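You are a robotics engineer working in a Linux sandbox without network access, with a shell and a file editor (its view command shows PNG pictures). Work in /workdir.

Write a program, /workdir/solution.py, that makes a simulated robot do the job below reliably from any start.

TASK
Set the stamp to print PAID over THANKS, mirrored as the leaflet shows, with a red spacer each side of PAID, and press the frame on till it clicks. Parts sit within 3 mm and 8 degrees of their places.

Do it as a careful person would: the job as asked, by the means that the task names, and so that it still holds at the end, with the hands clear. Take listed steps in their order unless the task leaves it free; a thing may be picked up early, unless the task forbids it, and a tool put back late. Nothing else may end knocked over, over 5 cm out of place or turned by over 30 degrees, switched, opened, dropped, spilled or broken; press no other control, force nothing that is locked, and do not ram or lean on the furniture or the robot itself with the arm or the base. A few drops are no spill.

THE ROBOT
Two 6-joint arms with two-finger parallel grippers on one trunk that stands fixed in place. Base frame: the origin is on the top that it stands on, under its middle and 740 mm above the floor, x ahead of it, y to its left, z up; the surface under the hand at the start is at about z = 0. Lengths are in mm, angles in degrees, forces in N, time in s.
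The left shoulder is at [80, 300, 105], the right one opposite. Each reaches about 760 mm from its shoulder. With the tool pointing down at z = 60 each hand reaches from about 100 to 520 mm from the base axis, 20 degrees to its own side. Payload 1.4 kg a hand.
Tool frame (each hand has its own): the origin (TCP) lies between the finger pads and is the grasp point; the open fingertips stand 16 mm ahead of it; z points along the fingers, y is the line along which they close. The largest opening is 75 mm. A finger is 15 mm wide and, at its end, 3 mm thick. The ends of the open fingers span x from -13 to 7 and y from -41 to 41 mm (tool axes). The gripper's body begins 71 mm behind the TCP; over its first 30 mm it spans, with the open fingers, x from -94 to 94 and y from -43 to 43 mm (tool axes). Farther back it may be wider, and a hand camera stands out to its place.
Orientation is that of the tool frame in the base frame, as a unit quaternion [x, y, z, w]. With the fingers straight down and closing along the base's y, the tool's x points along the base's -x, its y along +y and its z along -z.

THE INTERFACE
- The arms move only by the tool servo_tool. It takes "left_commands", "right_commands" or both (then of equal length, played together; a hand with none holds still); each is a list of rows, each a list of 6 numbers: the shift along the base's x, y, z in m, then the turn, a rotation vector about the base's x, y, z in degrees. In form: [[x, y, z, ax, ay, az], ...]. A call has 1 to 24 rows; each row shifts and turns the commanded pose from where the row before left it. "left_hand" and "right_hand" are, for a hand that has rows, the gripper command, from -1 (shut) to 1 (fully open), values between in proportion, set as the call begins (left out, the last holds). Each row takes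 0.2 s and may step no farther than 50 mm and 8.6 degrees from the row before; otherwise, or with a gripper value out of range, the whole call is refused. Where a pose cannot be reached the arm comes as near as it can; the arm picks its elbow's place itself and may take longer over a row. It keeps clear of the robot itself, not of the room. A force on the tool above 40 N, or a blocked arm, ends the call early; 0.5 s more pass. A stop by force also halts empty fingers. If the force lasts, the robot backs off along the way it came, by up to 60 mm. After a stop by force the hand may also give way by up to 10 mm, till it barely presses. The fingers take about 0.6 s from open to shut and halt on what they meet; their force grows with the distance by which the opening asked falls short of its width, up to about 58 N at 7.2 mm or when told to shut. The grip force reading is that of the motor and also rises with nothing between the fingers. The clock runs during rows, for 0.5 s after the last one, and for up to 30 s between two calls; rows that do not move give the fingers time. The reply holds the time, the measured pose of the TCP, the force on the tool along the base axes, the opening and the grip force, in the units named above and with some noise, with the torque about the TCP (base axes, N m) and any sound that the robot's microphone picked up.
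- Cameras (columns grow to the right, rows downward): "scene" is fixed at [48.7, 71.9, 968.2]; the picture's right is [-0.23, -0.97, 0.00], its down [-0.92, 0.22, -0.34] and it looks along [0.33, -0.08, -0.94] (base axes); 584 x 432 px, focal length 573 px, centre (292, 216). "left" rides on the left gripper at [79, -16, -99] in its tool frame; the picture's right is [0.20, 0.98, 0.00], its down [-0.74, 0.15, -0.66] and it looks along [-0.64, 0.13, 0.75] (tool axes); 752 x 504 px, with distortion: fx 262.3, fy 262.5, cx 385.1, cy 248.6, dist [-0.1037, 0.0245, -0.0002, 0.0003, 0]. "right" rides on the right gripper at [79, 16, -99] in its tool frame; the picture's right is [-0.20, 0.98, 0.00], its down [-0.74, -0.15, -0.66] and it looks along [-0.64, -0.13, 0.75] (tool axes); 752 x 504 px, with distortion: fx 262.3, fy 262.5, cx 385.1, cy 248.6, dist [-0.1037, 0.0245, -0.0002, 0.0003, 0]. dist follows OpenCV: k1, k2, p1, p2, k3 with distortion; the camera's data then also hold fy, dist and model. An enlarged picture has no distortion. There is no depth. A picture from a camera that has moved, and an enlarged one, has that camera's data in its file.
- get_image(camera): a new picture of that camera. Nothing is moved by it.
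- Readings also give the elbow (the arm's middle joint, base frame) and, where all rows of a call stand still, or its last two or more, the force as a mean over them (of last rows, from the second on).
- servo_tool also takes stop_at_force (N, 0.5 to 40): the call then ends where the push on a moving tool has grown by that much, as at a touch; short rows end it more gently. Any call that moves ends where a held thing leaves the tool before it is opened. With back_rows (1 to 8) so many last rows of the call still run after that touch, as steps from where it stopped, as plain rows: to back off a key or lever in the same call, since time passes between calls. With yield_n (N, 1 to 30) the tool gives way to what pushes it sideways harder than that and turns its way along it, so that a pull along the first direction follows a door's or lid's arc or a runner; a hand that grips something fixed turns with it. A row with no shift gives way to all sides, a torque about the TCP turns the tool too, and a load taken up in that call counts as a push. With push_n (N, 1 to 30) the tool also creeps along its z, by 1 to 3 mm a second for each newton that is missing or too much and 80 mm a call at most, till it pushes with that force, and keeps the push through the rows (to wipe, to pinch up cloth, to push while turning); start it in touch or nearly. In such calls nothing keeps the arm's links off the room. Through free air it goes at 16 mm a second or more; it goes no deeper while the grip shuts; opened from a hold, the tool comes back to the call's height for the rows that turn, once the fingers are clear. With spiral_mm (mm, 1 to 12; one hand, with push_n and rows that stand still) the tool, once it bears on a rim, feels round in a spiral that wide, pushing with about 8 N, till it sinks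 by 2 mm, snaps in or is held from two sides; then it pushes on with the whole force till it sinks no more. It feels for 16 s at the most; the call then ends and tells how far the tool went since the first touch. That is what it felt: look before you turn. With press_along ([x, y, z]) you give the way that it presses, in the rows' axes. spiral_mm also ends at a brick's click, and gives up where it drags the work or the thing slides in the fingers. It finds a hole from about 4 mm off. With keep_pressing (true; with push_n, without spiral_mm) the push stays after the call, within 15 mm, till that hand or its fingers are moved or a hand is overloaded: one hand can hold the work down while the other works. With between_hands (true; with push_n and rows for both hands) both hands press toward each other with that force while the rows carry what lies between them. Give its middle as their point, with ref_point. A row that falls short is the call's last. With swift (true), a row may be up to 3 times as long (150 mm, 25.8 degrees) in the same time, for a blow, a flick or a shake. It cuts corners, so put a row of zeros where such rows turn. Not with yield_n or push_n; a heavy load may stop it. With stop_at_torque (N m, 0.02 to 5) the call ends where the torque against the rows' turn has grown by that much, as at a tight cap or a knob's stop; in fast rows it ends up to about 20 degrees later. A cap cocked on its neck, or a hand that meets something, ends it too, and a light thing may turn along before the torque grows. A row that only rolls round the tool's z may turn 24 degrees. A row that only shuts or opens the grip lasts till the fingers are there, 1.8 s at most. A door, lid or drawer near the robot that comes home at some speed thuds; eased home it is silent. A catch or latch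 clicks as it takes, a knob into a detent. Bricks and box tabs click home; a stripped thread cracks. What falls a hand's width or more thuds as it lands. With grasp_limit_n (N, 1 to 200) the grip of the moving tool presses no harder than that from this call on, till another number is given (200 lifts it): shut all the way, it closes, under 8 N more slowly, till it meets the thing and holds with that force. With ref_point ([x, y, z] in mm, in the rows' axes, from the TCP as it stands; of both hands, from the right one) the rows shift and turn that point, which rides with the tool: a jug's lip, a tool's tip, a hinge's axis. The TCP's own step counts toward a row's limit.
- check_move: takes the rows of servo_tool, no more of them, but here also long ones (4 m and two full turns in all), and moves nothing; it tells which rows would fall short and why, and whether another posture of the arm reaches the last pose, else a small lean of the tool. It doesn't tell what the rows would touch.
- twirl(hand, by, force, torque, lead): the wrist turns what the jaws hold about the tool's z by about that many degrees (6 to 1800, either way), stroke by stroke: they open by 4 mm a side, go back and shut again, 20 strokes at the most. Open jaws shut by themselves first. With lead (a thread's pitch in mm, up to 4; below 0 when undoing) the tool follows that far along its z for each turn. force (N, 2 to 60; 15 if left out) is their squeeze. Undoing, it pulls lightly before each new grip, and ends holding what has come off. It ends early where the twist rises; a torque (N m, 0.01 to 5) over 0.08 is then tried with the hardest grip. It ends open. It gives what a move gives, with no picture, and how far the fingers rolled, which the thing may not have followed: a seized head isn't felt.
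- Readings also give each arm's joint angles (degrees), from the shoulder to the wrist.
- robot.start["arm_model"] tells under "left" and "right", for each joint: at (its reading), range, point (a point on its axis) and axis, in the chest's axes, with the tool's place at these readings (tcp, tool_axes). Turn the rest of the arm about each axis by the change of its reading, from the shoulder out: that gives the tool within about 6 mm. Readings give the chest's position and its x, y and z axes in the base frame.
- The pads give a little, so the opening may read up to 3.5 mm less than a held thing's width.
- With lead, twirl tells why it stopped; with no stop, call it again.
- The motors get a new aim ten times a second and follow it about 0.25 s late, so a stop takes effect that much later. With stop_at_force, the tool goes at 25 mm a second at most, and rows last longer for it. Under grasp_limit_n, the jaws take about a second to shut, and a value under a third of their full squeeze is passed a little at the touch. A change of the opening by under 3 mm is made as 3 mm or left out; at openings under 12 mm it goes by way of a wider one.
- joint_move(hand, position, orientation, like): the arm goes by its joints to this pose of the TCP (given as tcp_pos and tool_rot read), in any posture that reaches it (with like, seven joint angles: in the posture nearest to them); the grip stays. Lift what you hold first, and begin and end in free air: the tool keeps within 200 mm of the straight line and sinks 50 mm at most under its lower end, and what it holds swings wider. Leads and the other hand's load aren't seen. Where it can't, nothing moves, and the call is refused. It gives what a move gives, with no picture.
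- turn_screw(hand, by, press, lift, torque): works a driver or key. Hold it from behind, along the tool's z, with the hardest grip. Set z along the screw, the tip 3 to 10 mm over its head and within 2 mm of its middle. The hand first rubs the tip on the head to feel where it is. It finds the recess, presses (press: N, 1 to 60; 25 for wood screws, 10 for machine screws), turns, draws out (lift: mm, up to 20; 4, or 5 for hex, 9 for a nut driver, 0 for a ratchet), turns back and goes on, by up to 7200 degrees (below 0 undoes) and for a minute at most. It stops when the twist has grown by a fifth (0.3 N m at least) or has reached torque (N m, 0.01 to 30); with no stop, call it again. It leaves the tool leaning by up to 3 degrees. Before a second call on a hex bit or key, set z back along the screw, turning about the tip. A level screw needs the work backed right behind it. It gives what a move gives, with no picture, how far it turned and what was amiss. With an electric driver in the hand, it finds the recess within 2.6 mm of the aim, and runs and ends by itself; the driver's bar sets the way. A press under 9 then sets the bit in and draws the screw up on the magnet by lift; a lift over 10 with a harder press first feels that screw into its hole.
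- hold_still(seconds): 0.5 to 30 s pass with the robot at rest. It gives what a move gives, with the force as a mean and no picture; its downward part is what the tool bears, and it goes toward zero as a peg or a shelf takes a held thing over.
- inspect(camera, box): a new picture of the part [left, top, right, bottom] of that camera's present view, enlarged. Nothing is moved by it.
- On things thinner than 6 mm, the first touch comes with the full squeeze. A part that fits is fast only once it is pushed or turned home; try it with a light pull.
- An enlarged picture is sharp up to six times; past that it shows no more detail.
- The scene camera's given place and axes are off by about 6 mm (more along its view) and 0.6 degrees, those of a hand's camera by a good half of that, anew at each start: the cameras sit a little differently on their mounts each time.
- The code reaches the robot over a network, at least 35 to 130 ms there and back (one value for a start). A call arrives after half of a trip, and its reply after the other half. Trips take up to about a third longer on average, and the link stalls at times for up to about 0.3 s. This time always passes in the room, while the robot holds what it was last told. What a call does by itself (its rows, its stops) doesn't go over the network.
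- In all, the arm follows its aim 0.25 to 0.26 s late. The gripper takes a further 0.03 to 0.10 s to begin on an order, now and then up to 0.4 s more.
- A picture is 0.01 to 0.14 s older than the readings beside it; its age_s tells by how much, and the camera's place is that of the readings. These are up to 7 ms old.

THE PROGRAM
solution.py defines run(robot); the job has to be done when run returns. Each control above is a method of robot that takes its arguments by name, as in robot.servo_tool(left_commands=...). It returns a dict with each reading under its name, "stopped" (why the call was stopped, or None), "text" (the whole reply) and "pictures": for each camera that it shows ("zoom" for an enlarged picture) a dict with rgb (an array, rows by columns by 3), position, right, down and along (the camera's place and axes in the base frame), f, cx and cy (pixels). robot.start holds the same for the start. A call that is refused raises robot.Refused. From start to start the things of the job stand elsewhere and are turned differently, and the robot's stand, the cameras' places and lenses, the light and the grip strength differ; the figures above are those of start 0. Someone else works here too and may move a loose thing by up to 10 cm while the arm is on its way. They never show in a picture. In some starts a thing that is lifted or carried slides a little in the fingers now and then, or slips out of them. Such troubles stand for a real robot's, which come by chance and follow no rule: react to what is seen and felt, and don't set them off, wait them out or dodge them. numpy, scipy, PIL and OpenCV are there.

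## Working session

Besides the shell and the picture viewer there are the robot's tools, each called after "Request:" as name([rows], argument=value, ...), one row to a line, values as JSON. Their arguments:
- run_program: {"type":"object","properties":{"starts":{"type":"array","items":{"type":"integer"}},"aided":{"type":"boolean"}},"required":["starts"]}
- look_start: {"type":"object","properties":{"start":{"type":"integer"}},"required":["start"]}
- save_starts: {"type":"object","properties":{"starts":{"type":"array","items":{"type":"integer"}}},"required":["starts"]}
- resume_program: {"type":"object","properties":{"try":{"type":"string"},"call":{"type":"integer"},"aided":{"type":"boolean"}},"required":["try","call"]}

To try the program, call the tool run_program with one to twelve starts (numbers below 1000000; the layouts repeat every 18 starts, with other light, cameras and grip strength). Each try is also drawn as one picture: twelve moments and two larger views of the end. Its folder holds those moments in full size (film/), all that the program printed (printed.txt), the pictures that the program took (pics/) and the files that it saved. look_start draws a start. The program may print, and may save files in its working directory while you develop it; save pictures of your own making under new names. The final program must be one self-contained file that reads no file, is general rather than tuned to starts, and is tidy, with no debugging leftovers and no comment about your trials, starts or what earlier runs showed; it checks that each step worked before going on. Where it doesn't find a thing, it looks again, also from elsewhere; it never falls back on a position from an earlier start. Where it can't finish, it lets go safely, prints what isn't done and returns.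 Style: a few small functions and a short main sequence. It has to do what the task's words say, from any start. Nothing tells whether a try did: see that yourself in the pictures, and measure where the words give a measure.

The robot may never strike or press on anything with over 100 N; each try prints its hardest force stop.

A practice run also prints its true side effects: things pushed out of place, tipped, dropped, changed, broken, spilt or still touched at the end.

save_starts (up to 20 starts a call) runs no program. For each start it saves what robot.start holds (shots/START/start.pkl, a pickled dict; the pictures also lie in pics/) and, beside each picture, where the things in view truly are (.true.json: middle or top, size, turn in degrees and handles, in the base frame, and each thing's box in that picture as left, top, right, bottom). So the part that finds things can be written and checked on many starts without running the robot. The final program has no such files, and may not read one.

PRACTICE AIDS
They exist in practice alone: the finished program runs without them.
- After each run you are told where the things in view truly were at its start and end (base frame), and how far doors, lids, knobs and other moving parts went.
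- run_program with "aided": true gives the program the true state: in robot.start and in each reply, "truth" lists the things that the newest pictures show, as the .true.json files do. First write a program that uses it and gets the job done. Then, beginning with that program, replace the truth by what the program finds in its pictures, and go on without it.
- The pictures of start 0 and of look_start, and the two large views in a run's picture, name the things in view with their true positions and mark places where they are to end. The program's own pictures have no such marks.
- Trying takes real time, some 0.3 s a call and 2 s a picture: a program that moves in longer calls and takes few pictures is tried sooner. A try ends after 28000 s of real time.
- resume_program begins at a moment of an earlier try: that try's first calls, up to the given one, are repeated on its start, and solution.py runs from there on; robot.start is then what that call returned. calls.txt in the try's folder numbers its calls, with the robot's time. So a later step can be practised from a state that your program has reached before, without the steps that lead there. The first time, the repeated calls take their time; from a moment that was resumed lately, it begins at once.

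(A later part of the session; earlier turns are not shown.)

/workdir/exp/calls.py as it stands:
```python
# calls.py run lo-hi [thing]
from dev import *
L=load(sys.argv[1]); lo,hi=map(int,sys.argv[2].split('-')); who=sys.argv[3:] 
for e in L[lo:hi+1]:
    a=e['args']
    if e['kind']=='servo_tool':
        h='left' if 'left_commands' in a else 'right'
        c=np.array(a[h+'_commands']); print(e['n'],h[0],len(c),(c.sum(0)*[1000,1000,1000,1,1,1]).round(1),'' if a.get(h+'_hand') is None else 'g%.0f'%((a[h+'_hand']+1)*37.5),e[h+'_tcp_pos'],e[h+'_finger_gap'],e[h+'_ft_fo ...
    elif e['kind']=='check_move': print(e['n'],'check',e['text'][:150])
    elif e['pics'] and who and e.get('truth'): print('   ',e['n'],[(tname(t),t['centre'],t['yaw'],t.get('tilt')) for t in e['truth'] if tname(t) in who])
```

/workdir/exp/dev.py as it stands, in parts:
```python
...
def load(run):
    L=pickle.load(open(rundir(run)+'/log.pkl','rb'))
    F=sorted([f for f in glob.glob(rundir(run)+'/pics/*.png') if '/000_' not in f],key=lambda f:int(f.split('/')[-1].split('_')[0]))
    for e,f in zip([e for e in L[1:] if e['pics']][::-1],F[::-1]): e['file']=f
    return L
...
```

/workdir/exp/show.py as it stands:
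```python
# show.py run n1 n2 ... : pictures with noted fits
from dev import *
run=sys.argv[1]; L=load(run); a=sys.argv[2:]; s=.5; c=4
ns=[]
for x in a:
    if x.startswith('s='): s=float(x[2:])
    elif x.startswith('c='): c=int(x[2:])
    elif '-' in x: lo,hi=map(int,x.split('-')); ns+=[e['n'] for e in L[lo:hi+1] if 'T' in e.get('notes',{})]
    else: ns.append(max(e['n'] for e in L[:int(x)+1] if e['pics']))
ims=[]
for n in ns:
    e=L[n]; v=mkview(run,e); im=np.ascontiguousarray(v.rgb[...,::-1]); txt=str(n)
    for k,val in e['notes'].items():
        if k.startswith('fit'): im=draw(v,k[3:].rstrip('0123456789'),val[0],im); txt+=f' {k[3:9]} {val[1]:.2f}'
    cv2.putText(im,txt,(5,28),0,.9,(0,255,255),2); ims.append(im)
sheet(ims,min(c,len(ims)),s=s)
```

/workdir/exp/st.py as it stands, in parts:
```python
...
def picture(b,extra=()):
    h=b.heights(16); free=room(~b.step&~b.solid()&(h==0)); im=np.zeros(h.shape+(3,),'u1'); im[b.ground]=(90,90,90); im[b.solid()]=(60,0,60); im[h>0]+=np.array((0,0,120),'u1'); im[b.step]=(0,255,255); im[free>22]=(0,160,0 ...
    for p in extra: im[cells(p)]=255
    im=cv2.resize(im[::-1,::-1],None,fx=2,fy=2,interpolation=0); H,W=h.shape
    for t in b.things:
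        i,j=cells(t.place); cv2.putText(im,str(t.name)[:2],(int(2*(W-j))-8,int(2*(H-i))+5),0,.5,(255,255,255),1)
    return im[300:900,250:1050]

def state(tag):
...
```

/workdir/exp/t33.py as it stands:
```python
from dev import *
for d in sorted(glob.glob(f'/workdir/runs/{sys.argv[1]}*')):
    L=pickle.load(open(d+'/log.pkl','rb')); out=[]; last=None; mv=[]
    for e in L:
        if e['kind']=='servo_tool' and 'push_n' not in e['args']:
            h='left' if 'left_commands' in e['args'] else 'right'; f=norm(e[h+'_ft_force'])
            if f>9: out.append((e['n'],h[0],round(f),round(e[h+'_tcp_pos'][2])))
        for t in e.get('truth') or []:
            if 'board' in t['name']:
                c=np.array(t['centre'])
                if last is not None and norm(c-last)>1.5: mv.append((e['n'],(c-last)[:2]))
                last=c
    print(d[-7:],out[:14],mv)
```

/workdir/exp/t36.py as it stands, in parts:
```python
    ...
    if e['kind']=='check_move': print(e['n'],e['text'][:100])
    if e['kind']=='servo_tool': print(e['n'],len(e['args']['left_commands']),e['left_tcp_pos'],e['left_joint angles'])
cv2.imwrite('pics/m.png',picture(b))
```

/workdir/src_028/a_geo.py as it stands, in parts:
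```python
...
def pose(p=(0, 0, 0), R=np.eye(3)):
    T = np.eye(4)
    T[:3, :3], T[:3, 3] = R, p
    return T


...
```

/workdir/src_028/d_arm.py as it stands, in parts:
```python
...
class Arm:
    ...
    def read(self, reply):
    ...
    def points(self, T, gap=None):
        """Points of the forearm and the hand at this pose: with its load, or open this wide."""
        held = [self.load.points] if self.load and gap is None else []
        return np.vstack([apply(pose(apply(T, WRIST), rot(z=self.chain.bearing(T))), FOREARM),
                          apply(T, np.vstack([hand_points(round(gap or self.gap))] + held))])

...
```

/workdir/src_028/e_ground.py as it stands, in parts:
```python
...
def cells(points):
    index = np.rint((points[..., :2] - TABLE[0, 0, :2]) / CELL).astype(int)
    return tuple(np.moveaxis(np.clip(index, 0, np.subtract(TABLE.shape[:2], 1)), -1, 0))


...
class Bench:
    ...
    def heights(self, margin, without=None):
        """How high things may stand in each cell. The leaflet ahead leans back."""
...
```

```bash
cd /workdir/exp; sed -n '/^726 take/,/^929 take/p' ../runs/029_start113/dbg.txt | cut -c1-200; python calls.py 29:113 765-830 | cut -c1-220
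```

```text
726 take left S  84.2  16.3  23.8 | 1.0
736 grip  -0.2  -0.8   0.4   0.0   0.0   0.2 |
739 load S   3.6   0.3  15.4 |  -0.5  -0.4   0.5   0.1  -0.0  -0.0 | 0.92 12.1 
745 load S   3.5   0.2  15.4 |  -0.0   0.1  -0.1  -0.1  -0.0  -0.0 | 0.94 12.1 
767 take left S 292.9 149.2  10.9 | 1.0
793 grip  -0.3   0.2  -0.0   0.7  -0.0  -0.0 |
796 load S   2.4   0.4  16.0 |   0.5   0.3  -0.6   0.0   0.4  -0.0 | 0.96 14.3 
803 load S   2.6   0.3  15.6 |  -0.1  -0.0   0.4   0.0  -0.3  -0.0 | 0.94 14.1 
827 take left S 291.4 148.9  10.5 | 1.0
846 grip   0.6   0.2   0.6   0.1   0.1  -0.2 |
849 load S   3.2   0.3  14.2 |  -0.1  -0.4   0.7   0.1  -0.1  -0.0 | 0.92 14.1 
856 load S   3.2   0.3  14.1 |   0.1   0.0   0.1   0.0   0.2  -0.0 | 0.92 14.1 
878 take left S 292.5 148.9  10.4 | 1.0
897 grip  -0.5   0.3   0.5  -0.0  -0.1   0.0 |
900 load S   3.9   0.3  14.9 |   0.8  -0.9   0.3   0.1   0.0   0.0 | 0.93 14.1 
907 load S   3.9   0.2  14.9 |  -0.0  -0.0   0.1   0.1   0.1   0.0 | 0.94 14.1 
929 take left S 292.6 149.1  10.4 | 1.0
765 l 6 [ 23.  -15.1  44.1  -0.1  -0.   -0.1] g75 [316.5, 133.6, 112.0] 74.6 [-0.7, 1.1, 0.6]  
768 l 5 [0. 0. 0. 0. 0. 0.] g28 [316.3, 132.8, 112.2] 28.2 [0.0, 0.0, 0.3]  
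769 check left hand would fall short: row 8, 9 (row 8: the arm would meet the robot's body; short by 6.0 mm and 0.0 degrees; no clear posture reaches the last p
770 check left hand would fall short: row 8, 9 (row 8: the arm would meet the robot's body; short by 6.0 mm and 0.0 degrees; no clear posture reaches the last p
771 check left hand would fall short: row 9, 10, 11 (row 9: the arm would meet the robot's body; short by 4.0 mm and 0.0 degrees; no clear posture reaches the l
772 check left hand would fall short: row 9, 10, 11 (row 9: the arm would meet the robot's body; short by 4.0 mm and 0.0 degrees; no clear posture reaches the l
773 check left hand would fall short: row 10 (row 10: the arm would meet the robot's body; short by 3.0 mm and 0.0 degrees; no clear posture reaches the last po
774 check left hand would fall short: row 10 (row 10: the arm would meet the robot's body; short by 3.0 mm and 0.0 degrees; no clear posture reaches the last po
775 check left hand would fall short: row 10, 11, 12, 13 (row 10: the arm would meet the robot's body; short by 3.0 mm and 0.0 degrees; no clear posture reaches
776 check left hand would fall short: row 10, 11, 12, 13 (row 10: the arm would meet the robot's body; short by 3.0 mm and 0.0 degrees; no clear posture reaches
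777 check left hand would fall short: row 8, 9 (row 8: the arm would meet the robot's body; short by 6.0 mm and 0.0 degrees; no clear posture reaches the last p
778 check left hand would fall short: row 8, 9 (row 8: the arm would meet the robot's body; short by 6.0 mm and 0.0 degrees; no clear posture reaches the last p
779 check left hand would fall short: row 9, 10, 11 (row 9: the arm would meet the robot's body; short by 4.0 mm and 0.0 degrees; no clear posture reaches the l
780 check left hand would fall short: row 9, 10, 11 (row 9: the arm would meet the robot's body; short by 4.0 mm and 0.0 degrees; no clear posture reaches the l
781 check left hand would fall short: row 10 (row 10: the arm would meet the robot's body; short by 3.0 mm and 0.0 degrees; no clear posture reaches the last po
782 check left hand would fall short: row 10 (row 10: the arm would meet the robot's body; short by 3.0 mm and 0.0 degrees; no clear posture reaches the last po
783 check left hand would fall short: row 10, 11, 12, 13 (row 10: the arm would meet the robot's body; short by 3.0 mm and 0.0 degrees; no clear posture reaches
784 check left hand would fall short: row 10, 11, 12, 13 (row 10: the arm would meet the robot's body; short by 3.0 mm and 0.0 degrees; no clear posture reaches
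785 check every row is in reach
786 check every row is in reach
787 l 17 [-21.7  19.2 -46.7   1.4   3.1  90.3] g28 [294.2, 152.3, 65.4] 28.2 [-0.1, 0.1, 0.5]  
789 l 2 [ -0.9  -0.1 -13.2  -0.   -1.7   0. ]  [293.3, 152.4, 52.8] 28.2 [1.1, -1.0, 0.3]  
791 l 2 [ -0.3  -1.2 -17.9   0.2  -0.4  -0.5]  [294.4, 150.9, 36.6] 28.2 [-0.3, 0.0, 0.2]  
793 l 1 [-1.5  0.2 -8.8  0.3  0.5 -0.2]  [292.6, 151.0, 27.8] 28.2 [0.8, -0.7, 2.0]  
794 l 5 [0. 0. 0. 0. 0. 0.] g0 [291.9, 151.2, 26.9] 14.3 [-0.9, 0.2, 0.0]  
795 l 3 [ 0.  0. 55. -0.  0. -0.]  [290.1, 151.4, 78.8] 14.3 [-0.7, -0.3, -0.6]  
797 check left hand would fall short: row 18, 19 (row 18: the arm would meet the robot's body; short by 6.0 mm and 0.0 degrees; no clear posture reaches the las
798 check every row is in reach
799 check every row is in reach
800 l 17 [ 25.1 -17.5  31.6   0.1  -1.1 -89.6]  [317.8, 134.9, 112.7] 14.1 [0.0, 0.2, 0.2]  
804 check every row is in reach
805 check every row is in reach
806 l 6 [-25.8  13.2 -47.   -0.2   0.8  -0.8]  [291.4, 147.3, 64.6] 14.1 [1.1, -0.8, -0.2]  
807 l 1 [  0.6   1.  -11.   -0.7  -0.7   0.2]  [290.8, 148.2, 54.2] 14.1 [0.4, -0.6, -0.3]  
808 l 1 [ 0.  0. -3.  0.  0.  0.]  [291.5, 147.7, 52.7] 14.1 [1.1, 0.1, 0.3]  
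809 l 1 [ 0.  0. -3.  0.  0.  0.]  [291.5, 147.9, 50.0] 14.1 [-0.1, 1.0, -0.5]  
810 l 1 [ 0.  0. -3.  0.  0.  0.]  [292.1, 147.5, 47.9] 14.1 [-0.6, 0.7, 1.0]  
811 l 1 [ 0.  0. -3.  0.  0.  0.]  [291.6, 147.9, 44.7] 14.1 [-1.0, -0.3, 0.3]  
812 l 1 [ 0.  0. -3.  0.  0.  0.]  [291.7, 147.7, 41.7] 14.1 [0.0, -0.4, 0.3]  
813 l 1 [ 0.  0. -3.  0.  0.  0.]  [292.2, 147.7, 38.4] 14.1 [0.5, -0.2, 0.8]  
814 l 1 [ 0.  0. -3.  0.  0.  0.]  [291.6, 147.7, 35.9] 14.1 [0.2, -0.5, -0.1]  
815 l 1 [ 0.  0. -3.  0.  0.  0.]  [291.1, 148.5, 32.6] 14.1 [-0.2, -0.9, 0.2]  
816 l 1 [ 0.  0. -3.  0.  0.  0.]  [291.6, 148.5, 30.0] 14.1 [-0.8, 0.5, 0.1]  
817 l 1 [ 0.  0. -3.  0.  0.  0.]  [291.6, 147.9, 26.9] 14.1 [1.1, 0.0, 0.7]  
818 l 1 [ 0.  0. -3.  0.  0.  0.]  [291.7, 147.9, 26.6] 14.1 [0.7, -0.3, 4.8]  
819 l 1 [ 0.  0. -3.  0.  0.  0.]  [291.8, 148.1, 26.4] 14.1 [0.6, -1.2, 7.2]  
820 l 1 [0. 0. 2. 0. 0. 0.]  [291.5, 147.7, 26.6] 14.1 [0.1, 0.2, 4.7]  
821 l 5 [0. 0. 0. 0. 0. 0.] g28 [290.9, 147.9, 27.0] 28.2 [-0.5, 0.5, -0.1]  
822 l 3 [ 0.  0. 45.  0.  0. -0.]  [291.0, 148.6, 63.0] 28.2 [-0.7, 0.5, -1.2]  
823 l 1 [ 0.  0.  9.  0.  0. -0.]  [291.4, 148.2, 72.2] 28.2 [0.0, -0.5, -0.9]  
824 check every row is in reach
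825 l 6 [ 23.2 -15.6  37.6   0.4   0.3  -0. ] g75 [314.8, 132.4, 111.6] 75.0 [-0.7, 0.8, -0.1]  
828 l 5 [0. 0. 0. 0. 0. 0.] g28 [314.8, 132.4, 111.7] 28.4 [0.1, -0.6, -0.1]  
829 check left hand would fall short: row 8, 9 (row 8: the arm would meet the robot's body; short by 8.0 mm and 0.0 degrees; no clear posture reaches the last p
830 check left hand would fall short: row 9, 10, 11 (row 9: the arm would meet the robot's body; short by 4.0 mm and 0.0 degrees; no clear posture reaches the l
```

```bash
cd /workdir/exp; cat > t45.py <<'E'
from dev import *
L=load(sys.argv[1]); last=None
for e in L:
    for t in e.get('truth') or []:
        if sys.argv[2] in t['name']:
            c=np.array(t['centre'])
            if last is None or norm(c-last)>1.5: print(e['n'],c,t['yaw'],t.get('size'),'prev seen',ln if last is not None else '')
            last=c; ln=e['n']
E
python t45.py 29:113 leaflet; python t33.py 029; cat replay.py
```

```text
0 [482. 212. 133.] -90.0 [420.0, 193.0, 265.0] prev seen 
1623 [486. 211. 133.] -91.0 [420.0, 193.0, 265.0] prev seen 1622
1625 [497. 210. 133.] -92.0 [420.0, 193.0, 265.0] prev seen 1624
tart102 [] []
tart103 [] []
tart104 [] []
tart105 [(145, 'l', 9, 30), (1201, 'l', 11, 22)] []
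tart106 [(303, 'r', 9, 17)] [(354, array([0., 2.]))]
tart107 [] [(643, array([-1., -4.]))]
tart110 [] []
tart111 [] []
tart113 [] [(1593, array([3., 0.]))]
tart115 [] []
start90 [(1267, 'l', 11, 31)] []
start99 [] []
# replay.py run n1 [n2 ...]: replays the run's own program on its log and pickles the state before these calls
import sys,glob,pickle,os,cv2,numpy as np,inspect
a,_,b=sys.argv[1].partition(':'); d=glob.glob(f'/workdir/runs/{int(a):03d}_start{b}')[0]; stops=sorted(map(int,sys.argv[2:]))
L=pickle.load(open(d+'/log.pkl','rb'))
F=sorted([f for f in glob.glob(d+'/pics/*.png') if '/000_' not in f],key=lambda f:int(f.split('/')[-1].split('_')[0]))
for e,f in zip([e for e in L[1:] if e['pics']][::-1],F[::-1]): e['file']=f
src=open(d+'/solution.py').read().split('# ---- development harness')[0]
G={}; exec(compile(src,'sol','exec'),G); G['debug']=lambda *a:None; G['fitted']=lambda *a:''
def rgb(f): return np.ascontiguousarray(cv2.imread(f)[...,::-1])
class Done(BaseException): pass
def dump(n):
    fr=inspect.currentframe()
    while fr and fr.f_code.co_name!='run': fr=fr.f_back
    bench,arms,stamp=(fr.f_locals[k] for k in ('bench','arms','stamp'))
    st=dict(things=[(t.name,t.T) for t in bench.things],ground=bench.ground,step=bench.step,steep=bench.steep,tried=bench.tried,mount=stamp.mount.T,parts=[(p.name,p.T) for p in stamp.parts],
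      arms={a.name:dict(tilts=a.tilts,joints=a.joints,reading=a.reading,gap=a.gap,camera=a.camera,missed=a.missed,load=a.load and (a.load.name,a.load.T)) for a in arms})
    os.makedirs('/workdir/states',exist_ok=True); pickle.dump(st,open(f'/workdir/states/{int(a)}_{b}_{n}.pkl','wb')); print('dumped',n)
class Robot:
    class Refused(Exception): pass
    def __init__(s):
        s.n=0; s.start=dict(L[0],pictures={c:dict(p,rgb=rgb(d+f'/pics/000_{c}.png')) for c,p in L[0]['pics'].items()})
    def __getattr__(s,name):
        def f(**kw):
            s.n+=1; e=L[s.n]; assert e['kind']==name,(s.n,name,e['kind'])
            if s.n in stops: dump(s.n)
            if s.n>=stops[-1]: raise Done
            return dict(e,pictures={c:dict(p,rgb=rgb(e['file'])) for c,p in e['pics'].items()})
        return f
try: G['run'](Robot())
except Done: pass
```

```bash
cd /workdir/exp; python calls.py 29:113 1595-1720 | grep -v " l 1 \[ 0.  0. -3" | cut -c1-170 | awk '/check left hand would fall/{n++; next} {if(n) print "  ...",n,"objections"; n=0; print}'; python show.py 29:113 1596 1622 1624 1625 1628 1660 s=.6 c=3
```

```text
1595 check every row is in reach
1596 l 17 [ 33.4  -2.5  43.3 -43.6 -14.1  86.1] g75 [338.2, 175.9, 115.2] 75.0 [-1.6, 0.1, 0.2]  
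1599 l 5 [0. 0. 0. 0. 0. 0.] g28 [337.7, 176.0, 113.0] 28.2 [0.0, -0.5, 0.6]  
  ... 16 objections
1616 check every row is in reach
1617 check every row is in reach
1618 check every row is in reach
1619 l 21 [-21.6  18.3 -48.1 -21.7  11.5  91.1] g28 [316.1, 194.0, 66.2] 28.2 [0.1, 0.2, 0.5]  
1621 l 2 [ -0.4  -0.1 -15.5   1.6   3.7  -0. ]  [315.1, 194.3, 48.9] 28.2 [-1.2, 0.4, -0.1]  
1623 l 2 [  0.1  -1.5 -15.3   2.1   3.    0. ]  [317.1, 192.8, 38.5] 28.2 [-1.1, 0.3, 0.2]  
1625 l 2 [ -2.6  -0.3 -11.5   1.8   4.5   0.6]  [314.9, 193.0, 28.5] 28.2 [-3.4, 0.2, 0.7]  
1626 l 1 [-0.7 -1.1 -1.5 -0.1  0.4 -0.1]  [314.9, 192.7, 28.7] 28.2 [-1.2, 0.4, 0.8]  
1627 l 5 [0. 0. 0. 0. 0. 0.] g0 [316.3, 191.0, 30.6] 14.3 [-1.5, 0.1, 2.4]  
1628 l 3 [ 0.   0.  55.  -0.2  0.1  0. ]  [311.9, 191.6, 74.1] 14.3 [-0.6, -0.1, -1.0]  
1629 l 1 [ 0.   0.  11.5 -0.2  0.1  0. ]  [312.3, 192.0, 84.7] 14.3 [2.8, -0.6, -0.2]  
1631 check every row is in reach
1632 check every row is in reach
1633 l 24 [ 25.  -14.2  25.4  19.  -32.9 -87.6]  [337.2, 177.3, 112.2] 14.1 [-2.5, 1.5, -0.8]  
1634 l 3 [0. 0. 0. 0. 0. 0.]  [337.1, 177.4, 112.3] 14.1 [-1.1, 0.6, -0.6]  
1640 check every row is in reach
1641 check every row is in reach
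1642 l 21 [-10.8  23.6 -42.3  17.1  -0.4 -87.3]  [327.0, 200.8, 70.7] 14.1 [0.9, -0.6, 0.2]  
1643 l 1 [ -0.6   0.1 -12.8   0.3   0.1   0.4]  [326.0, 201.3, 58.7] 14.1 [-0.3, 1.2, 0.9]  
1655 l 1 [0. 0. 2. 0. 0. 0.]  [326.4, 200.8, 30.7] 14.1 [0.0, -0.6, 1.4]  
1656 l 5 [0. 0. 0. 0. 0. 0.] g28 [326.3, 200.8, 28.2] 27.9 [-0.1, -0.5, 0.9]  
1657 l 3 [ 0.   0.  45.  -0.1  0.2  0. ]  [325.4, 202.6, 68.6] 27.9 [0.5, -1.0, -1.3]  
  ... 1 objections
1659 check every row is in reach
1660 l 24 [ 32.8  -1.8  41.6 -37.   -7.9  85. ] g75 [357.5, 199.6, 112.9] 75.0 [-3.7, 2.3, -0.9]  
1661 l 3 [0. 0. 0. 0. 0. 0.] g75 [357.8, 199.7, 113.7] 75.0 [-0.9, 0.3, -0.4]  
1664 l 5 [0. 0. 0. 0. 0. 0.] g28 [357.8, 199.6, 113.2] 27.5 [-0.6, 0.8, -1.0]  
  ... 5 objections
1670 check every row is in reach
1671 check every row is in reach
1672 check every row is in reach
1673 l 20 [-24.    2.2 -51.1   1.8   1.2 -89.4] g28 [334.8, 201.1, 63.7] 27.5 [-0.4, -0.1, -0.1]  
1675 l 2 [ -6.9   4.5 -13.4  -1.1  -0.3   0. ]  [328.1, 205.0, 47.9] 27.5 [1.8, -1.4, 0.3]  
1677 l 2 [ -1.2   2.  -14.   -1.   -0.2   0.1]  [327.0, 207.6, 35.0] 27.5 [-1.4, 0.6, 0.4]  
1679 l 1 [ 0.5  0.9 -8.2  0.   0.1  0.3]  [328.1, 208.6, 29.3] 27.5 [0.3, -0.4, 1.0]  
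1680 l 1 [ 0.1 -0.1 -2.5  0.2  0.6  0.3]  [326.8, 209.5, 24.9] 27.5 [-2.2, 0.3, 0.0]  
1681 l 5 [0. 0. 0. 0. 0. 0.] g0 [326.8, 209.2, 25.0] 14.3 [-0.3, 0.1, 0.9]  
1682 l 3 [ 0.  0. 55.  0.  0. -0.]  [326.2, 209.3, 76.0] 14.3 [-1.2, 1.2, -1.0]  
1684 check every row is in reach
1685 check every row is in reach
1686 l 22 [-156.6   25.4   17.9   -7.2   15.7   75.5]  [170.3, 233.6, 98.0] 14.1 [0.1, 0.0, -0.6]  
1689 l 3 [ -3.2   0.6 -17.8   2.1   0.9  -0.4]  [167.6, 233.8, 80.0] 14.1 [2.5, -1.6, 0.6]  
1691 l 3 [  0.6   1.3 -17.   -0.   -0.3   1.4]  [168.0, 235.1, 63.3] 14.1 [0.0, 0.3, 0.5]  
1693 l 3 [-0.1 -0.2 -6.   0.   0.  -0. ]  [168.2, 235.3, 57.9] 14.1 [-1.6, -0.7, 1.8]  
1695 l 2 [-0.  -0.1 -4.5  0.   0.  -0. ]  [168.4, 234.8, 52.6] 14.1 [1.6, -1.3, 2.4]  
1697 l 3 [-5.2  3.  -0.   0.   0.  -0. ]  [164.8, 237.1, 52.7] 14.1 [0.6, -1.0, 1.4]  
1699 l 5 [0. 0. 0. 0. 0. 0.] g24 [164.5, 237.3, 52.8] 24.2 [1.1, -0.6, 1.4]  
1700 l 3 [ 0.  0. 45.  0.  0. -0.]  [162.2, 239.6, 95.3] 24.2 [-0.3, -2.1, -1.6]  
1701 check every row is in reach
1702 l 8 [ 70.2 -21.8   4.2 -11.1 -15.1   0.5] g75 [233.0, 216.0, 101.2] 75.0 [0.4, 0.3, 0.4]  
1704 check every row is in reach
1705 l 10 [ 30.2 138.4  24.1   2.1   0.3  44.7] g75 [262.8, 354.5, 124.2] 75.0 [-0.4, 0.2, -1.4]  
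1706 check every row is in reach
1707 r 7 [ 97.8  54.  -14.7  -0.1  -0.2  15.1] g75 [359.5, -299.8, 111.0] 75.0 [-1.9, 0.5, -0.4]  
1711 check every row is in reach
1712 r 8 [-27.7 126.6  -1.3   0.2  -0.   25.3] g75 [332.9, -174.6, 108.4] 75.0 [1.3, 0.7, -0.8]  
1717 check every row is in reach
1718 r 8 [-80.  104.4   1.1   0.4   0.2  25. ] g75 [253.8, -69.5, 109.1] 75.0 [-0.6, 0.5, -1.2]  
```

View /workdir/runs/029_start113/film.png

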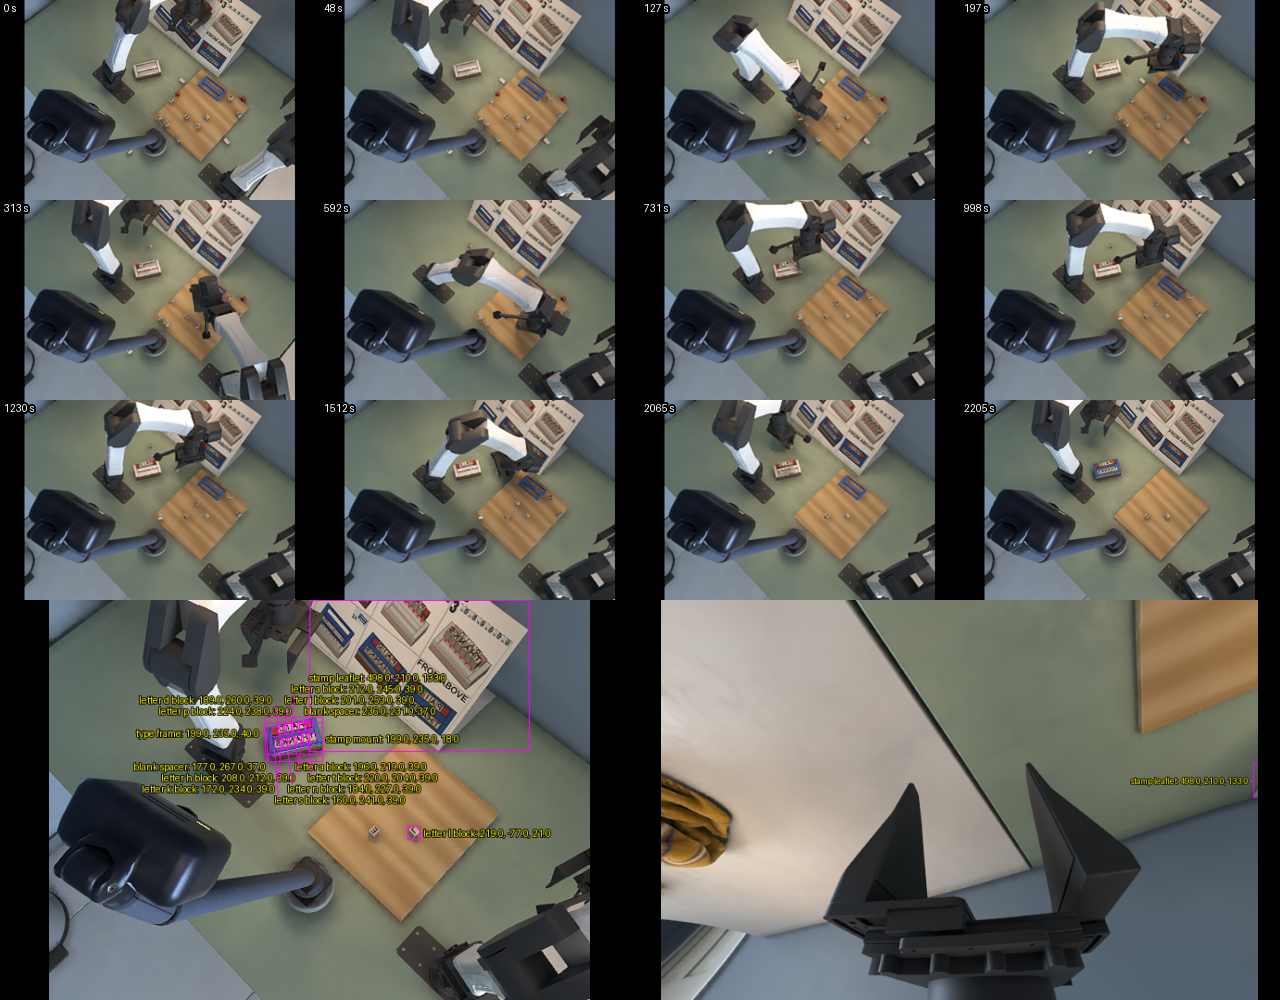

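```bash
cd /workdir/exp; time python replay.py 29:113 769 1600 1665; python calls.py 29:110 0-1500 | grep "stopped" | cut -c1-250
```

```text
dumped 769
dumped 1600
dumped 1665
286 l 5 [0. 0. 0. 0. 0. 0.] g0 [155.1, -93.2, 35.3] 14.0 [-0.7, -0.3, 0.3] stopped in row 1 (left hand): the force on the tool passed its limit at 40 N (the readings are from after the stop); the commanded pose is now the measured one 
real	5m19.795s
user	5m38.203s
sys	0m9.432s
```

```bash
cd /workdir/exp; python - <<'E'
from dev import *
L=load('29:113')
for n in list(range(769,787))+list(range(1600,1619))+list(range(1665,1673))+[1684,1685]:
    e=L[n]; c=np.array(e['args']['left_commands']); print(n,len(c),(c.sum(0)*[1000,1000,1000,1,1,1]).round(0), e['text'][28:230].replace("the arm would meet the robot's body","BODY"))
E
```

```text
769 9 [-157.  109.  -62.    1.    3.    2.] row 8, 9 (row 8: BODY; short by 6.0 mm and 0.0 degrees; no clear posture reaches the last pose from here; it does with the tool turned by [8.0, 13.0, -1.0] degrees about t
770 9 [-157.  109.  -62.    1.    3.    2.] row 8, 9 (row 8: BODY; short by 6.0 mm and 0.0 degrees; no clear posture reaches the last pose from here; it does with the tool turned by [8.0, 13.0, -1.0] degrees about t
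771 11 [-158.  109.  -60.   -5.   -7.    2.] row 9, 10, 11 (row 9: BODY; short by 4.0 mm and 0.0 degrees; no clear posture reaches the last pose from here; it does with the tool turned by [16.0, 26.0, -1.0] degrees a
772 11 [-158.  109.  -60.   -5.   -7.    2.] row 9, 10, 11 (row 9: BODY; short by 4.0 mm and 0.0 degrees; no clear posture reaches the last pose from here; it does with the tool turned by [16.0, 26.0, -1.0] degrees a
773 10 [-155.  107.  -62.    7.   13.    1.] row 10 (row 10: BODY; short by 3.0 mm and 0.0 degrees; no clear posture reaches the last pose from here; it does with the tool turned by [-3.0, 14.0, 2.0] degrees about th
774 10 [-155.  107.  -62.    7.   13.    1.] row 10 (row 10: BODY; short by 3.0 mm and 0.0 degrees; no clear posture reaches the last pose from here; it does with the tool turned by [-3.0, 14.0, 2.0] degrees about th
775 13 [-159.  110.  -59.  -12.  -17.    2.] row 10, 11, 12, 13 (row 10: BODY; short by 3.0 mm and 0.0 degrees; no clear posture reaches the last pose from here)
776 13 [-159.  110.  -59.  -12.  -17.    2.] row 10, 11, 12, 13 (row 10: BODY; short by 3.0 mm and 0.0 degrees; no clear posture reaches the last pose from here)
777 9 [-157.  109.  -62.    1.    3.    2.] row 8, 9 (row 8: BODY; short by 6.0 mm and 0.0 degrees; no clear posture reaches the last pose from here; it does with the tool turned by [8.0, 13.0, -1.0] degrees about t
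778 9 [-157.  109.  -62.    1.    3.    2.] row 8, 9 (row 8: BODY; short by 6.0 mm and 0.0 degrees; no clear posture reaches the last pose from here; it does with the tool turned by [8.0, 13.0, -1.0] degrees about t
779 11 [-158.  109.  -60.   -5.   -7.    2.] row 9, 10, 11 (row 9: BODY; short by 4.0 mm and 0.0 degrees; no clear posture reaches the last pose from here; it does with the tool turned by [16.0, 26.0, -1.0] degrees a
780 11 [-158.  109.  -60.   -5.   -7.    2.] row 9, 10, 11 (row 9: BODY; short by 4.0 mm and 0.0 degrees; no clear posture reaches the last pose from here; it does with the tool turned by [16.0, 26.0, -1.0] degrees a
781 10 [-155.  107.  -62.    7.   13.    1.] row 10 (row 10: BODY; short by 3.0 mm and 0.0 degrees; no clear posture reaches the last pose from here; it does with the tool turned by [-3.0, 14.0, 2.0] degrees about th
782 10 [-155.  107.  -62.    7.   13.    1.] row 10 (row 10: BODY; short by 3.0 mm and 0.0 degrees; no clear posture reaches the last pose from here; it does with the tool turned by [-3.0, 14.0, 2.0] degrees about th
783 13 [-159.  110.  -59.  -12.  -17.    2.] row 10, 11, 12, 13 (row 10: BODY; short by 3.0 mm and 0.0 degrees; no clear posture reaches the last pose from here)
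784 13 [-159.  110.  -59.  -12.  -17.    2.] row 10, 11, 12, 13 (row 10: BODY; short by 3.0 mm and 0.0 degrees; no clear posture reaches the last pose from here)
785 16 [-22.  19. -85.   1.   3.  90.] 
786 14 [-22.  19. -47.   1.   3.  90.] 
1600 9 [-178.   65.  -63.   -0.    2.   -8.] row 8, 9 (row 8: BODY; short by 9.0 mm and 0.0 degrees; no clear posture reaches the last pose from here; it does with the tool turned by [-7.0, 29.0, 0.0] degrees about t
1601 9 [-178.   65.  -63.   -0.    2.   -8.] row 8, 9 (row 8: BODY; short by 9.0 mm and 0.0 degrees; no clear posture reaches the last pose from here; it does with the tool turned by [-7.0, 29.0, 0.0] degrees about t
1602 11 [-179.   66.  -61.   -6.   -8.   -7.] row 9, 10, 11 (row 9: BODY; short by 5.0 mm and 0.0 degrees; no clear posture reaches the last pose from here; it does with the tool turned by [16.0, 26.0, -1.0] degrees a
1603 11 [-179.   66.  -61.   -6.   -8.   -7.] row 9, 10, 11 (row 9: BODY; short by 5.0 mm and 0.0 degrees; no clear posture reaches the last pose from here; it does with the tool turned by [16.0, 26.0, -1.0] degrees a
1604 10 [-176.   63.  -63.    6.   13.   -8.] row 10 (row 10: BODY; short by 6.0 mm and 0.0 degrees; no clear posture reaches the last pose from here; it does with the tool turned by [-3.0, 14.0, 2.0] degrees about th
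1605 10 [-176.   63.  -63.    6.   13.   -8.] row 10 (row 10: BODY; short by 6.0 mm and 0.0 degrees; no clear posture reaches the last pose from here; it does with the tool turned by [-3.0, 14.0, 2.0] degrees about th
1606 13 [-180.   66.  -60.  -11.  -19.   -7.] row 10, 11, 12, 13 (row 10: BODY; short by 5.0 mm and 1.0 degrees; no clear posture reaches the last pose from here)
1607 13 [-180.   66.  -60.  -11.  -19.   -7.] row 10, 11, 12, 13 (row 10: BODY; short by 5.0 mm and 1.0 degrees; no clear posture reaches the last pose from here)
1608 9 [-178.   65.  -63.   -0.    2.   -8.] row 8, 9 (row 8: BODY; short by 9.0 mm and 0.0 degrees; no clear posture reaches the last pose from here; it does with the tool turned by [-7.0, 29.0, 0.0] degrees about t
1609 9 [-178.   65.  -63.   -0.    2.   -8.] row 8, 9 (row 8: BODY; short by 9.0 mm and 0.0 degrees; no clear posture reaches the last pose from here; it does with the tool turned by [-7.0, 29.0, 0.0] degrees about t
1610 11 [-179.   66.  -61.   -6.   -8.   -7.] row 9, 10, 11 (row 9: BODY; short by 5.0 mm and 0.0 degrees; no clear posture reaches the last pose from here; it does with the tool turned by [16.0, 26.0, -1.0] degrees a
1611 11 [-179.   66.  -61.   -6.   -8.   -7.] row 9, 10, 11 (row 9: BODY; short by 5.0 mm and 0.0 degrees; no clear posture reaches the last pose from here; it does with the tool turned by [16.0, 26.0, -1.0] degrees a
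1612 10 [-176.   63.  -63.    6.   13.   -8.] row 10 (row 10: BODY; short by 6.0 mm and 0.0 degrees; no clear posture reaches the last pose from here; it does with the tool turned by [-3.0, 14.0, 2.0] degrees about th
1613 10 [-176.   63.  -63.    6.   13.   -8.] row 10 (row 10: BODY; short by 6.0 mm and 0.0 degrees; no clear posture reaches the last pose from here; it does with the tool turned by [-3.0, 14.0, 2.0] degrees about th
1614 13 [-180.   66.  -60.  -11.  -19.   -7.] row 10, 11, 12, 13 (row 10: BODY; short by 5.0 mm and 1.0 degrees; no clear posture reaches the last pose from here)
1615 13 [-180.   66.  -60.  -11.  -19.   -7.] row 10, 11, 12, 13 (row 10: BODY; short by 5.0 mm and 1.0 degrees; no clear posture reaches the last pose from here)
1616 12 [-173.   62.  -63.   13.   23.   -8.] 
1617 20 [-22.  18. -86. -22.  11.  91.] 
1618 18 [-22.  18. -48. -22.  11.  91.] 
1665 12 [-199.   42.  -64.   -8.   -6.  -13.] row 11, 12 (row 11: BODY; short by 14.0 mm and 0.0 degrees; no clear posture reaches the last pose from here; it does with the tool turned by [-7.0, 29.0, -1.0] degrees ab
1666 11 [-198.   41.  -65.   -6.   -2.  -13.] row 10, 11 (row 10: BODY; short by 3.0 mm and 0.0 degrees; no clear posture reaches the last pose from here; it does with the tool turned by [8.0, 13.0, 0.0] degrees about
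1667 13 [-200.   43.  -63.  -13.  -17.  -13.] row 11, 12, 13 (row 11: BODY; short by 8.0 mm and 1.0 degrees; no clear posture reaches the last pose from here; it does with the tool turned by [29.0, 7.0, 4.0] degrees a
1668 12 [-199.   42.  -63.  -11.  -13.  -13.] row 11, 12 (row 11: BODY; short by 24.0 mm and 0.0 degrees; no clear posture reaches the last pose from here; it does with the tool turned by [16.0, 26.0, -1.0] degrees ab
1669 11 [-197.   40.  -64.   -3.    5.  -13.] row 11 (row 11: BODY; short by 11.0 mm and 0.0 degrees; no clear posture reaches the last pose from here; it does with the tool turned by [-3.0, 15.0, 2.0] degrees about t
1670 13 [-195.   40.  -65.    1.    8.  -14.] 
1671 19 [-24.   2. -89.   2.   1. -89.] 
1672 17 [-24.   2. -51.   2.   1. -89.] 
1684 21 [-165.   30.  -30.   -7.   16.   76.] 
1685 19 [-157.   25.   18.   -7.   16.   76.] 
```

```bash
cd /workdir/exp; cat > t46.py <<'E'
from st import *
b,arms,s=state('29_113_1600'); left=arms['left']; L=load('29:113')
h=b.heights(3)
for n in (1619,1621,1623,1625,1626):
    e=L[n]; left.read(e); P=left.points(left.pose,28); below=h[cells(P)]; d=np.where(below>0,P[:,2]-below,99); i=d.argmin()
    far=P[P[:,0]>386]; m=far[:,2]/(far[:,0]-386); j=m.argmin()
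    print(n,left.pose[:3,3],left.pose[:3,2],left.reading[:3,2],'head',d[i].round(),P[i].round(),'true slope needed',m[j].round(2),far[j].round())
    print([ (t['name'],t['centre']) for t in e.get('truth') or [] if 'letter s' in t['name']])
print([(t.name,t.place.round()) for t in b.things])
for y in (150,200,250,300): print(y,[(x,int(h[cells(np.array([x,y,0.]))])) for x in range(380,470,10)])
cv2.imwrite('/workdir/pics/m.png',picture(b))
E
python t46.py
```

```text
1619 [316.1 194.   66.2] [-0.16 -0.37 -0.92] [-0.17 -0.38 -0.91] head 41.0 [402. 281.  91.] true slope needed 4.69 [429. 328. 200.]
[('letter s block', [311.0, 186.0, 13.0])]
1621 [315.1 194.3  48.9] [-0.22 -0.35 -0.91] [-0.23 -0.36 -0.9 ] head 19.0 [402. 280.  70.] true slope needed 3.58 [437. 325. 181.]
[('letter s block', [311.0, 186.0, 13.0])]
1623 [317.1 192.8  38.5] [-0.25 -0.32 -0.91] [-0.26 -0.33 -0.91] head 2.0 [405. 278.  59.] true slope needed 2.98 [444. 318. 172.]
[('letter s block', [311.0, 186.0, 13.0])]
1625 [314.9 193.   28.5] [-0.31 -0.29 -0.9 ] [-0.32 -0.31 -0.9 ] head -22.0 [322. 181.  12.] true slope needed 2.5 [451. 314. 161.]
[('letter s block', [311.0, 186.0, 13.0])]
1626 [314.9 192.7  28.7] [-0.31 -0.3  -0.9 ] [-0.32 -0.31 -0.9 ] head -22.0 [322. 181.  12.] true slope needed 2.49 [451. 314. 161.]
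[('letter s block', [311.0, 186.0, 13.0])]
[(None, array([ 348., -106.,   20.])), ('frame', array([334., -27.,  14.])), (None, array([ 298., -156.,   20.])), (None, array([222., -90.,  20.])), (None, array([90., 45., 23.])), (None, array([75., 70., 16.])), (None, array([110.,  60.,  16.])), ('mount', array([199., 235.,  33.])), ('A', array([234., -19.,  18.])), ('E', array([165., -26.,  18.])), ('N', array([292., 313.,  11.])), ('S', array([312., 186.,  10.]))]
150 [(380, 0), (390, 20), (400, 40), (410, 60), (420, 80), (430, 100), (440, 120), (450, 140), (460, 160)]
200 [(380, 0), (390, 20), (400, 40), (410, 60), (420, 80), (430, 100), (440, 120), (450, 140), (460, 160)]
250 [(380, 4), (390, 24), (400, 44), (410, 64), (420, 84), (430, 104), (440, 124), (450, 144), (460, 164)]
300 [(380, 4), (390, 24), (400, 44), (410, 64), (420, 84), (430, 104), (440, 124), (450, 144), (460, 164)]
```

View /workdir/pics/m.png

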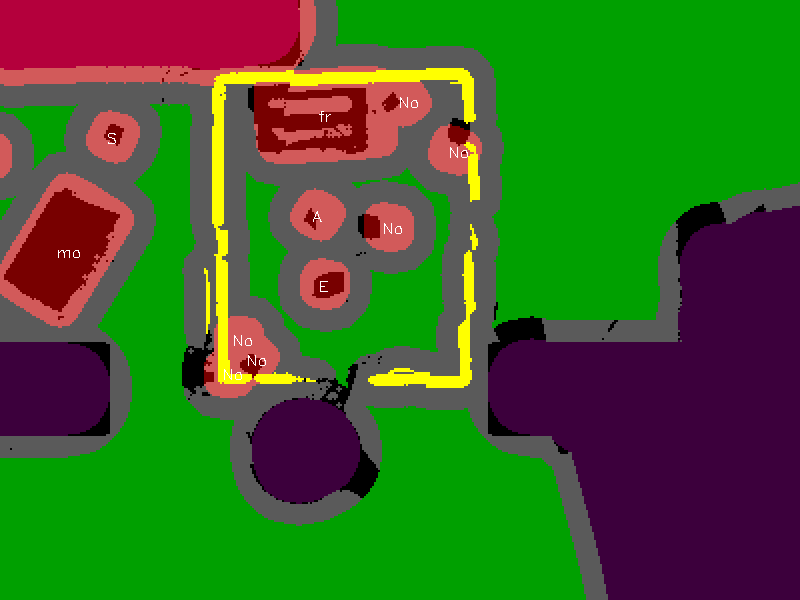

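```bash
cd /workdir/exp; python - <<'E'
from dev import *
L=load('29:113')
for n in (1597,1598,1620,1622,1624,1630,1674,1676,1678):
    e=L[n]; nt=e.get('notes',{})
    if 'tool' not in nt: continue
    rd=[x for x in L[:n+1] if 'left_tool_rot' in x][-1]; R=Rotation.from_quat(rd['left_tool_rot']).as_matrix()
    print(n,'pose z',nt['tool'][:3,2],'read z',R[:,2],rd['left_joint angles'],[(k,v[0][:3,2].round(2),v[0][:3,3].round(),round(v[1],2)) for k,v in nt.items() if k.startswith('fit')])
E
python show.py 29:113 1597 1598 1620 1622 1624 1630 s=.55 c=3
```

```text
1597 pose z [ 0.01  0.01 -1.  ] read z [ 0.01 -0.01 -1.  ] [23.9, 15.8, 0.0, 88.6, 74.5, 89.7, -0.1] []
1598 pose z [ 0.01  0.01 -1.  ] read z [ 0.01 -0.01 -1.  ] [23.9, 15.8, 0.0, 88.6, 74.5, 89.7, -0.1] [('fitS4', array([ 0.01, -0.01,  1.  ]), array([311., 187.,  11.]), np.float64(0.93))]
1620 pose z [-0.16 -0.36 -0.92] read z [-0.17 -0.38 -0.91] [1.2, 12.4, 0.0, 112.4, 65.1, 67.6, 66.2] [('fitS4', array([ 0.06, -0.04,  1.  ]), array([309., 187.,  10.]), np.float64(0.94))]
1622 pose z [-0.18 -0.37 -0.91] read z [-0.23 -0.36 -0.9 ] [1.5, 16.6, 0.0, 111.8, 65.1, 68.3, 66.6] [('fitS4', array([ 0.07, -0.04,  1.  ]), array([309., 185.,  10.]), np.float64(0.84))]
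1624 pose z [-0.17 -0.37 -0.91] read z [-0.26 -0.33 -0.91] [2.6, 19.3, 0.0, 110.7, 65.0, 69.8, 68.2] [('fitS4', array([ 0.09, -0.04,  1.  ]), array([309., 184.,  11.]), np.float64(0.78))]
1630 pose z [-0.22 -0.37 -0.9 ] read z [-0.35 -0.31 -0.88] [3.1, 19.3, 0.0, 101.0, 80.5, 70.7, 70.0] [('fitS4', array([ 0.06, -0.03,  1.  ]), array([306., 183.,  64.]), np.float64(0.89))]
1674 pose z [ 0.06  0.19 -0.98] read z [-0.01  0.27 -0.96] [35.1, 15.6, 0.0, 105.2, 68.6, 102.6, -71.8] [('fitS4', array([-0.06,  0.09,  0.99]), array([332., 209.,  10.]), np.float64(0.96))]
1676 pose z [ 0.03  0.23 -0.97] read z [-0.    0.27 -0.96] [35.2, 14.9, 0.0, 109.8, 64.4, 102.5, -71.7] [('fitS4', array([-0.04,  0.05,  1.  ]), array([330., 213.,  10.]), np.float64(0.97))]
1678 pose z [ 0.01  0.25 -0.97] read z [ 0.    0.25 -0.97] [34.6, 14.6, 0.0, 112.9, 60.5, 101.9, -72.3] [('fitS4', array([-0.01,  0.01,  1.  ]), array([329., 215.,  11.]), np.float64(0.97))]
```

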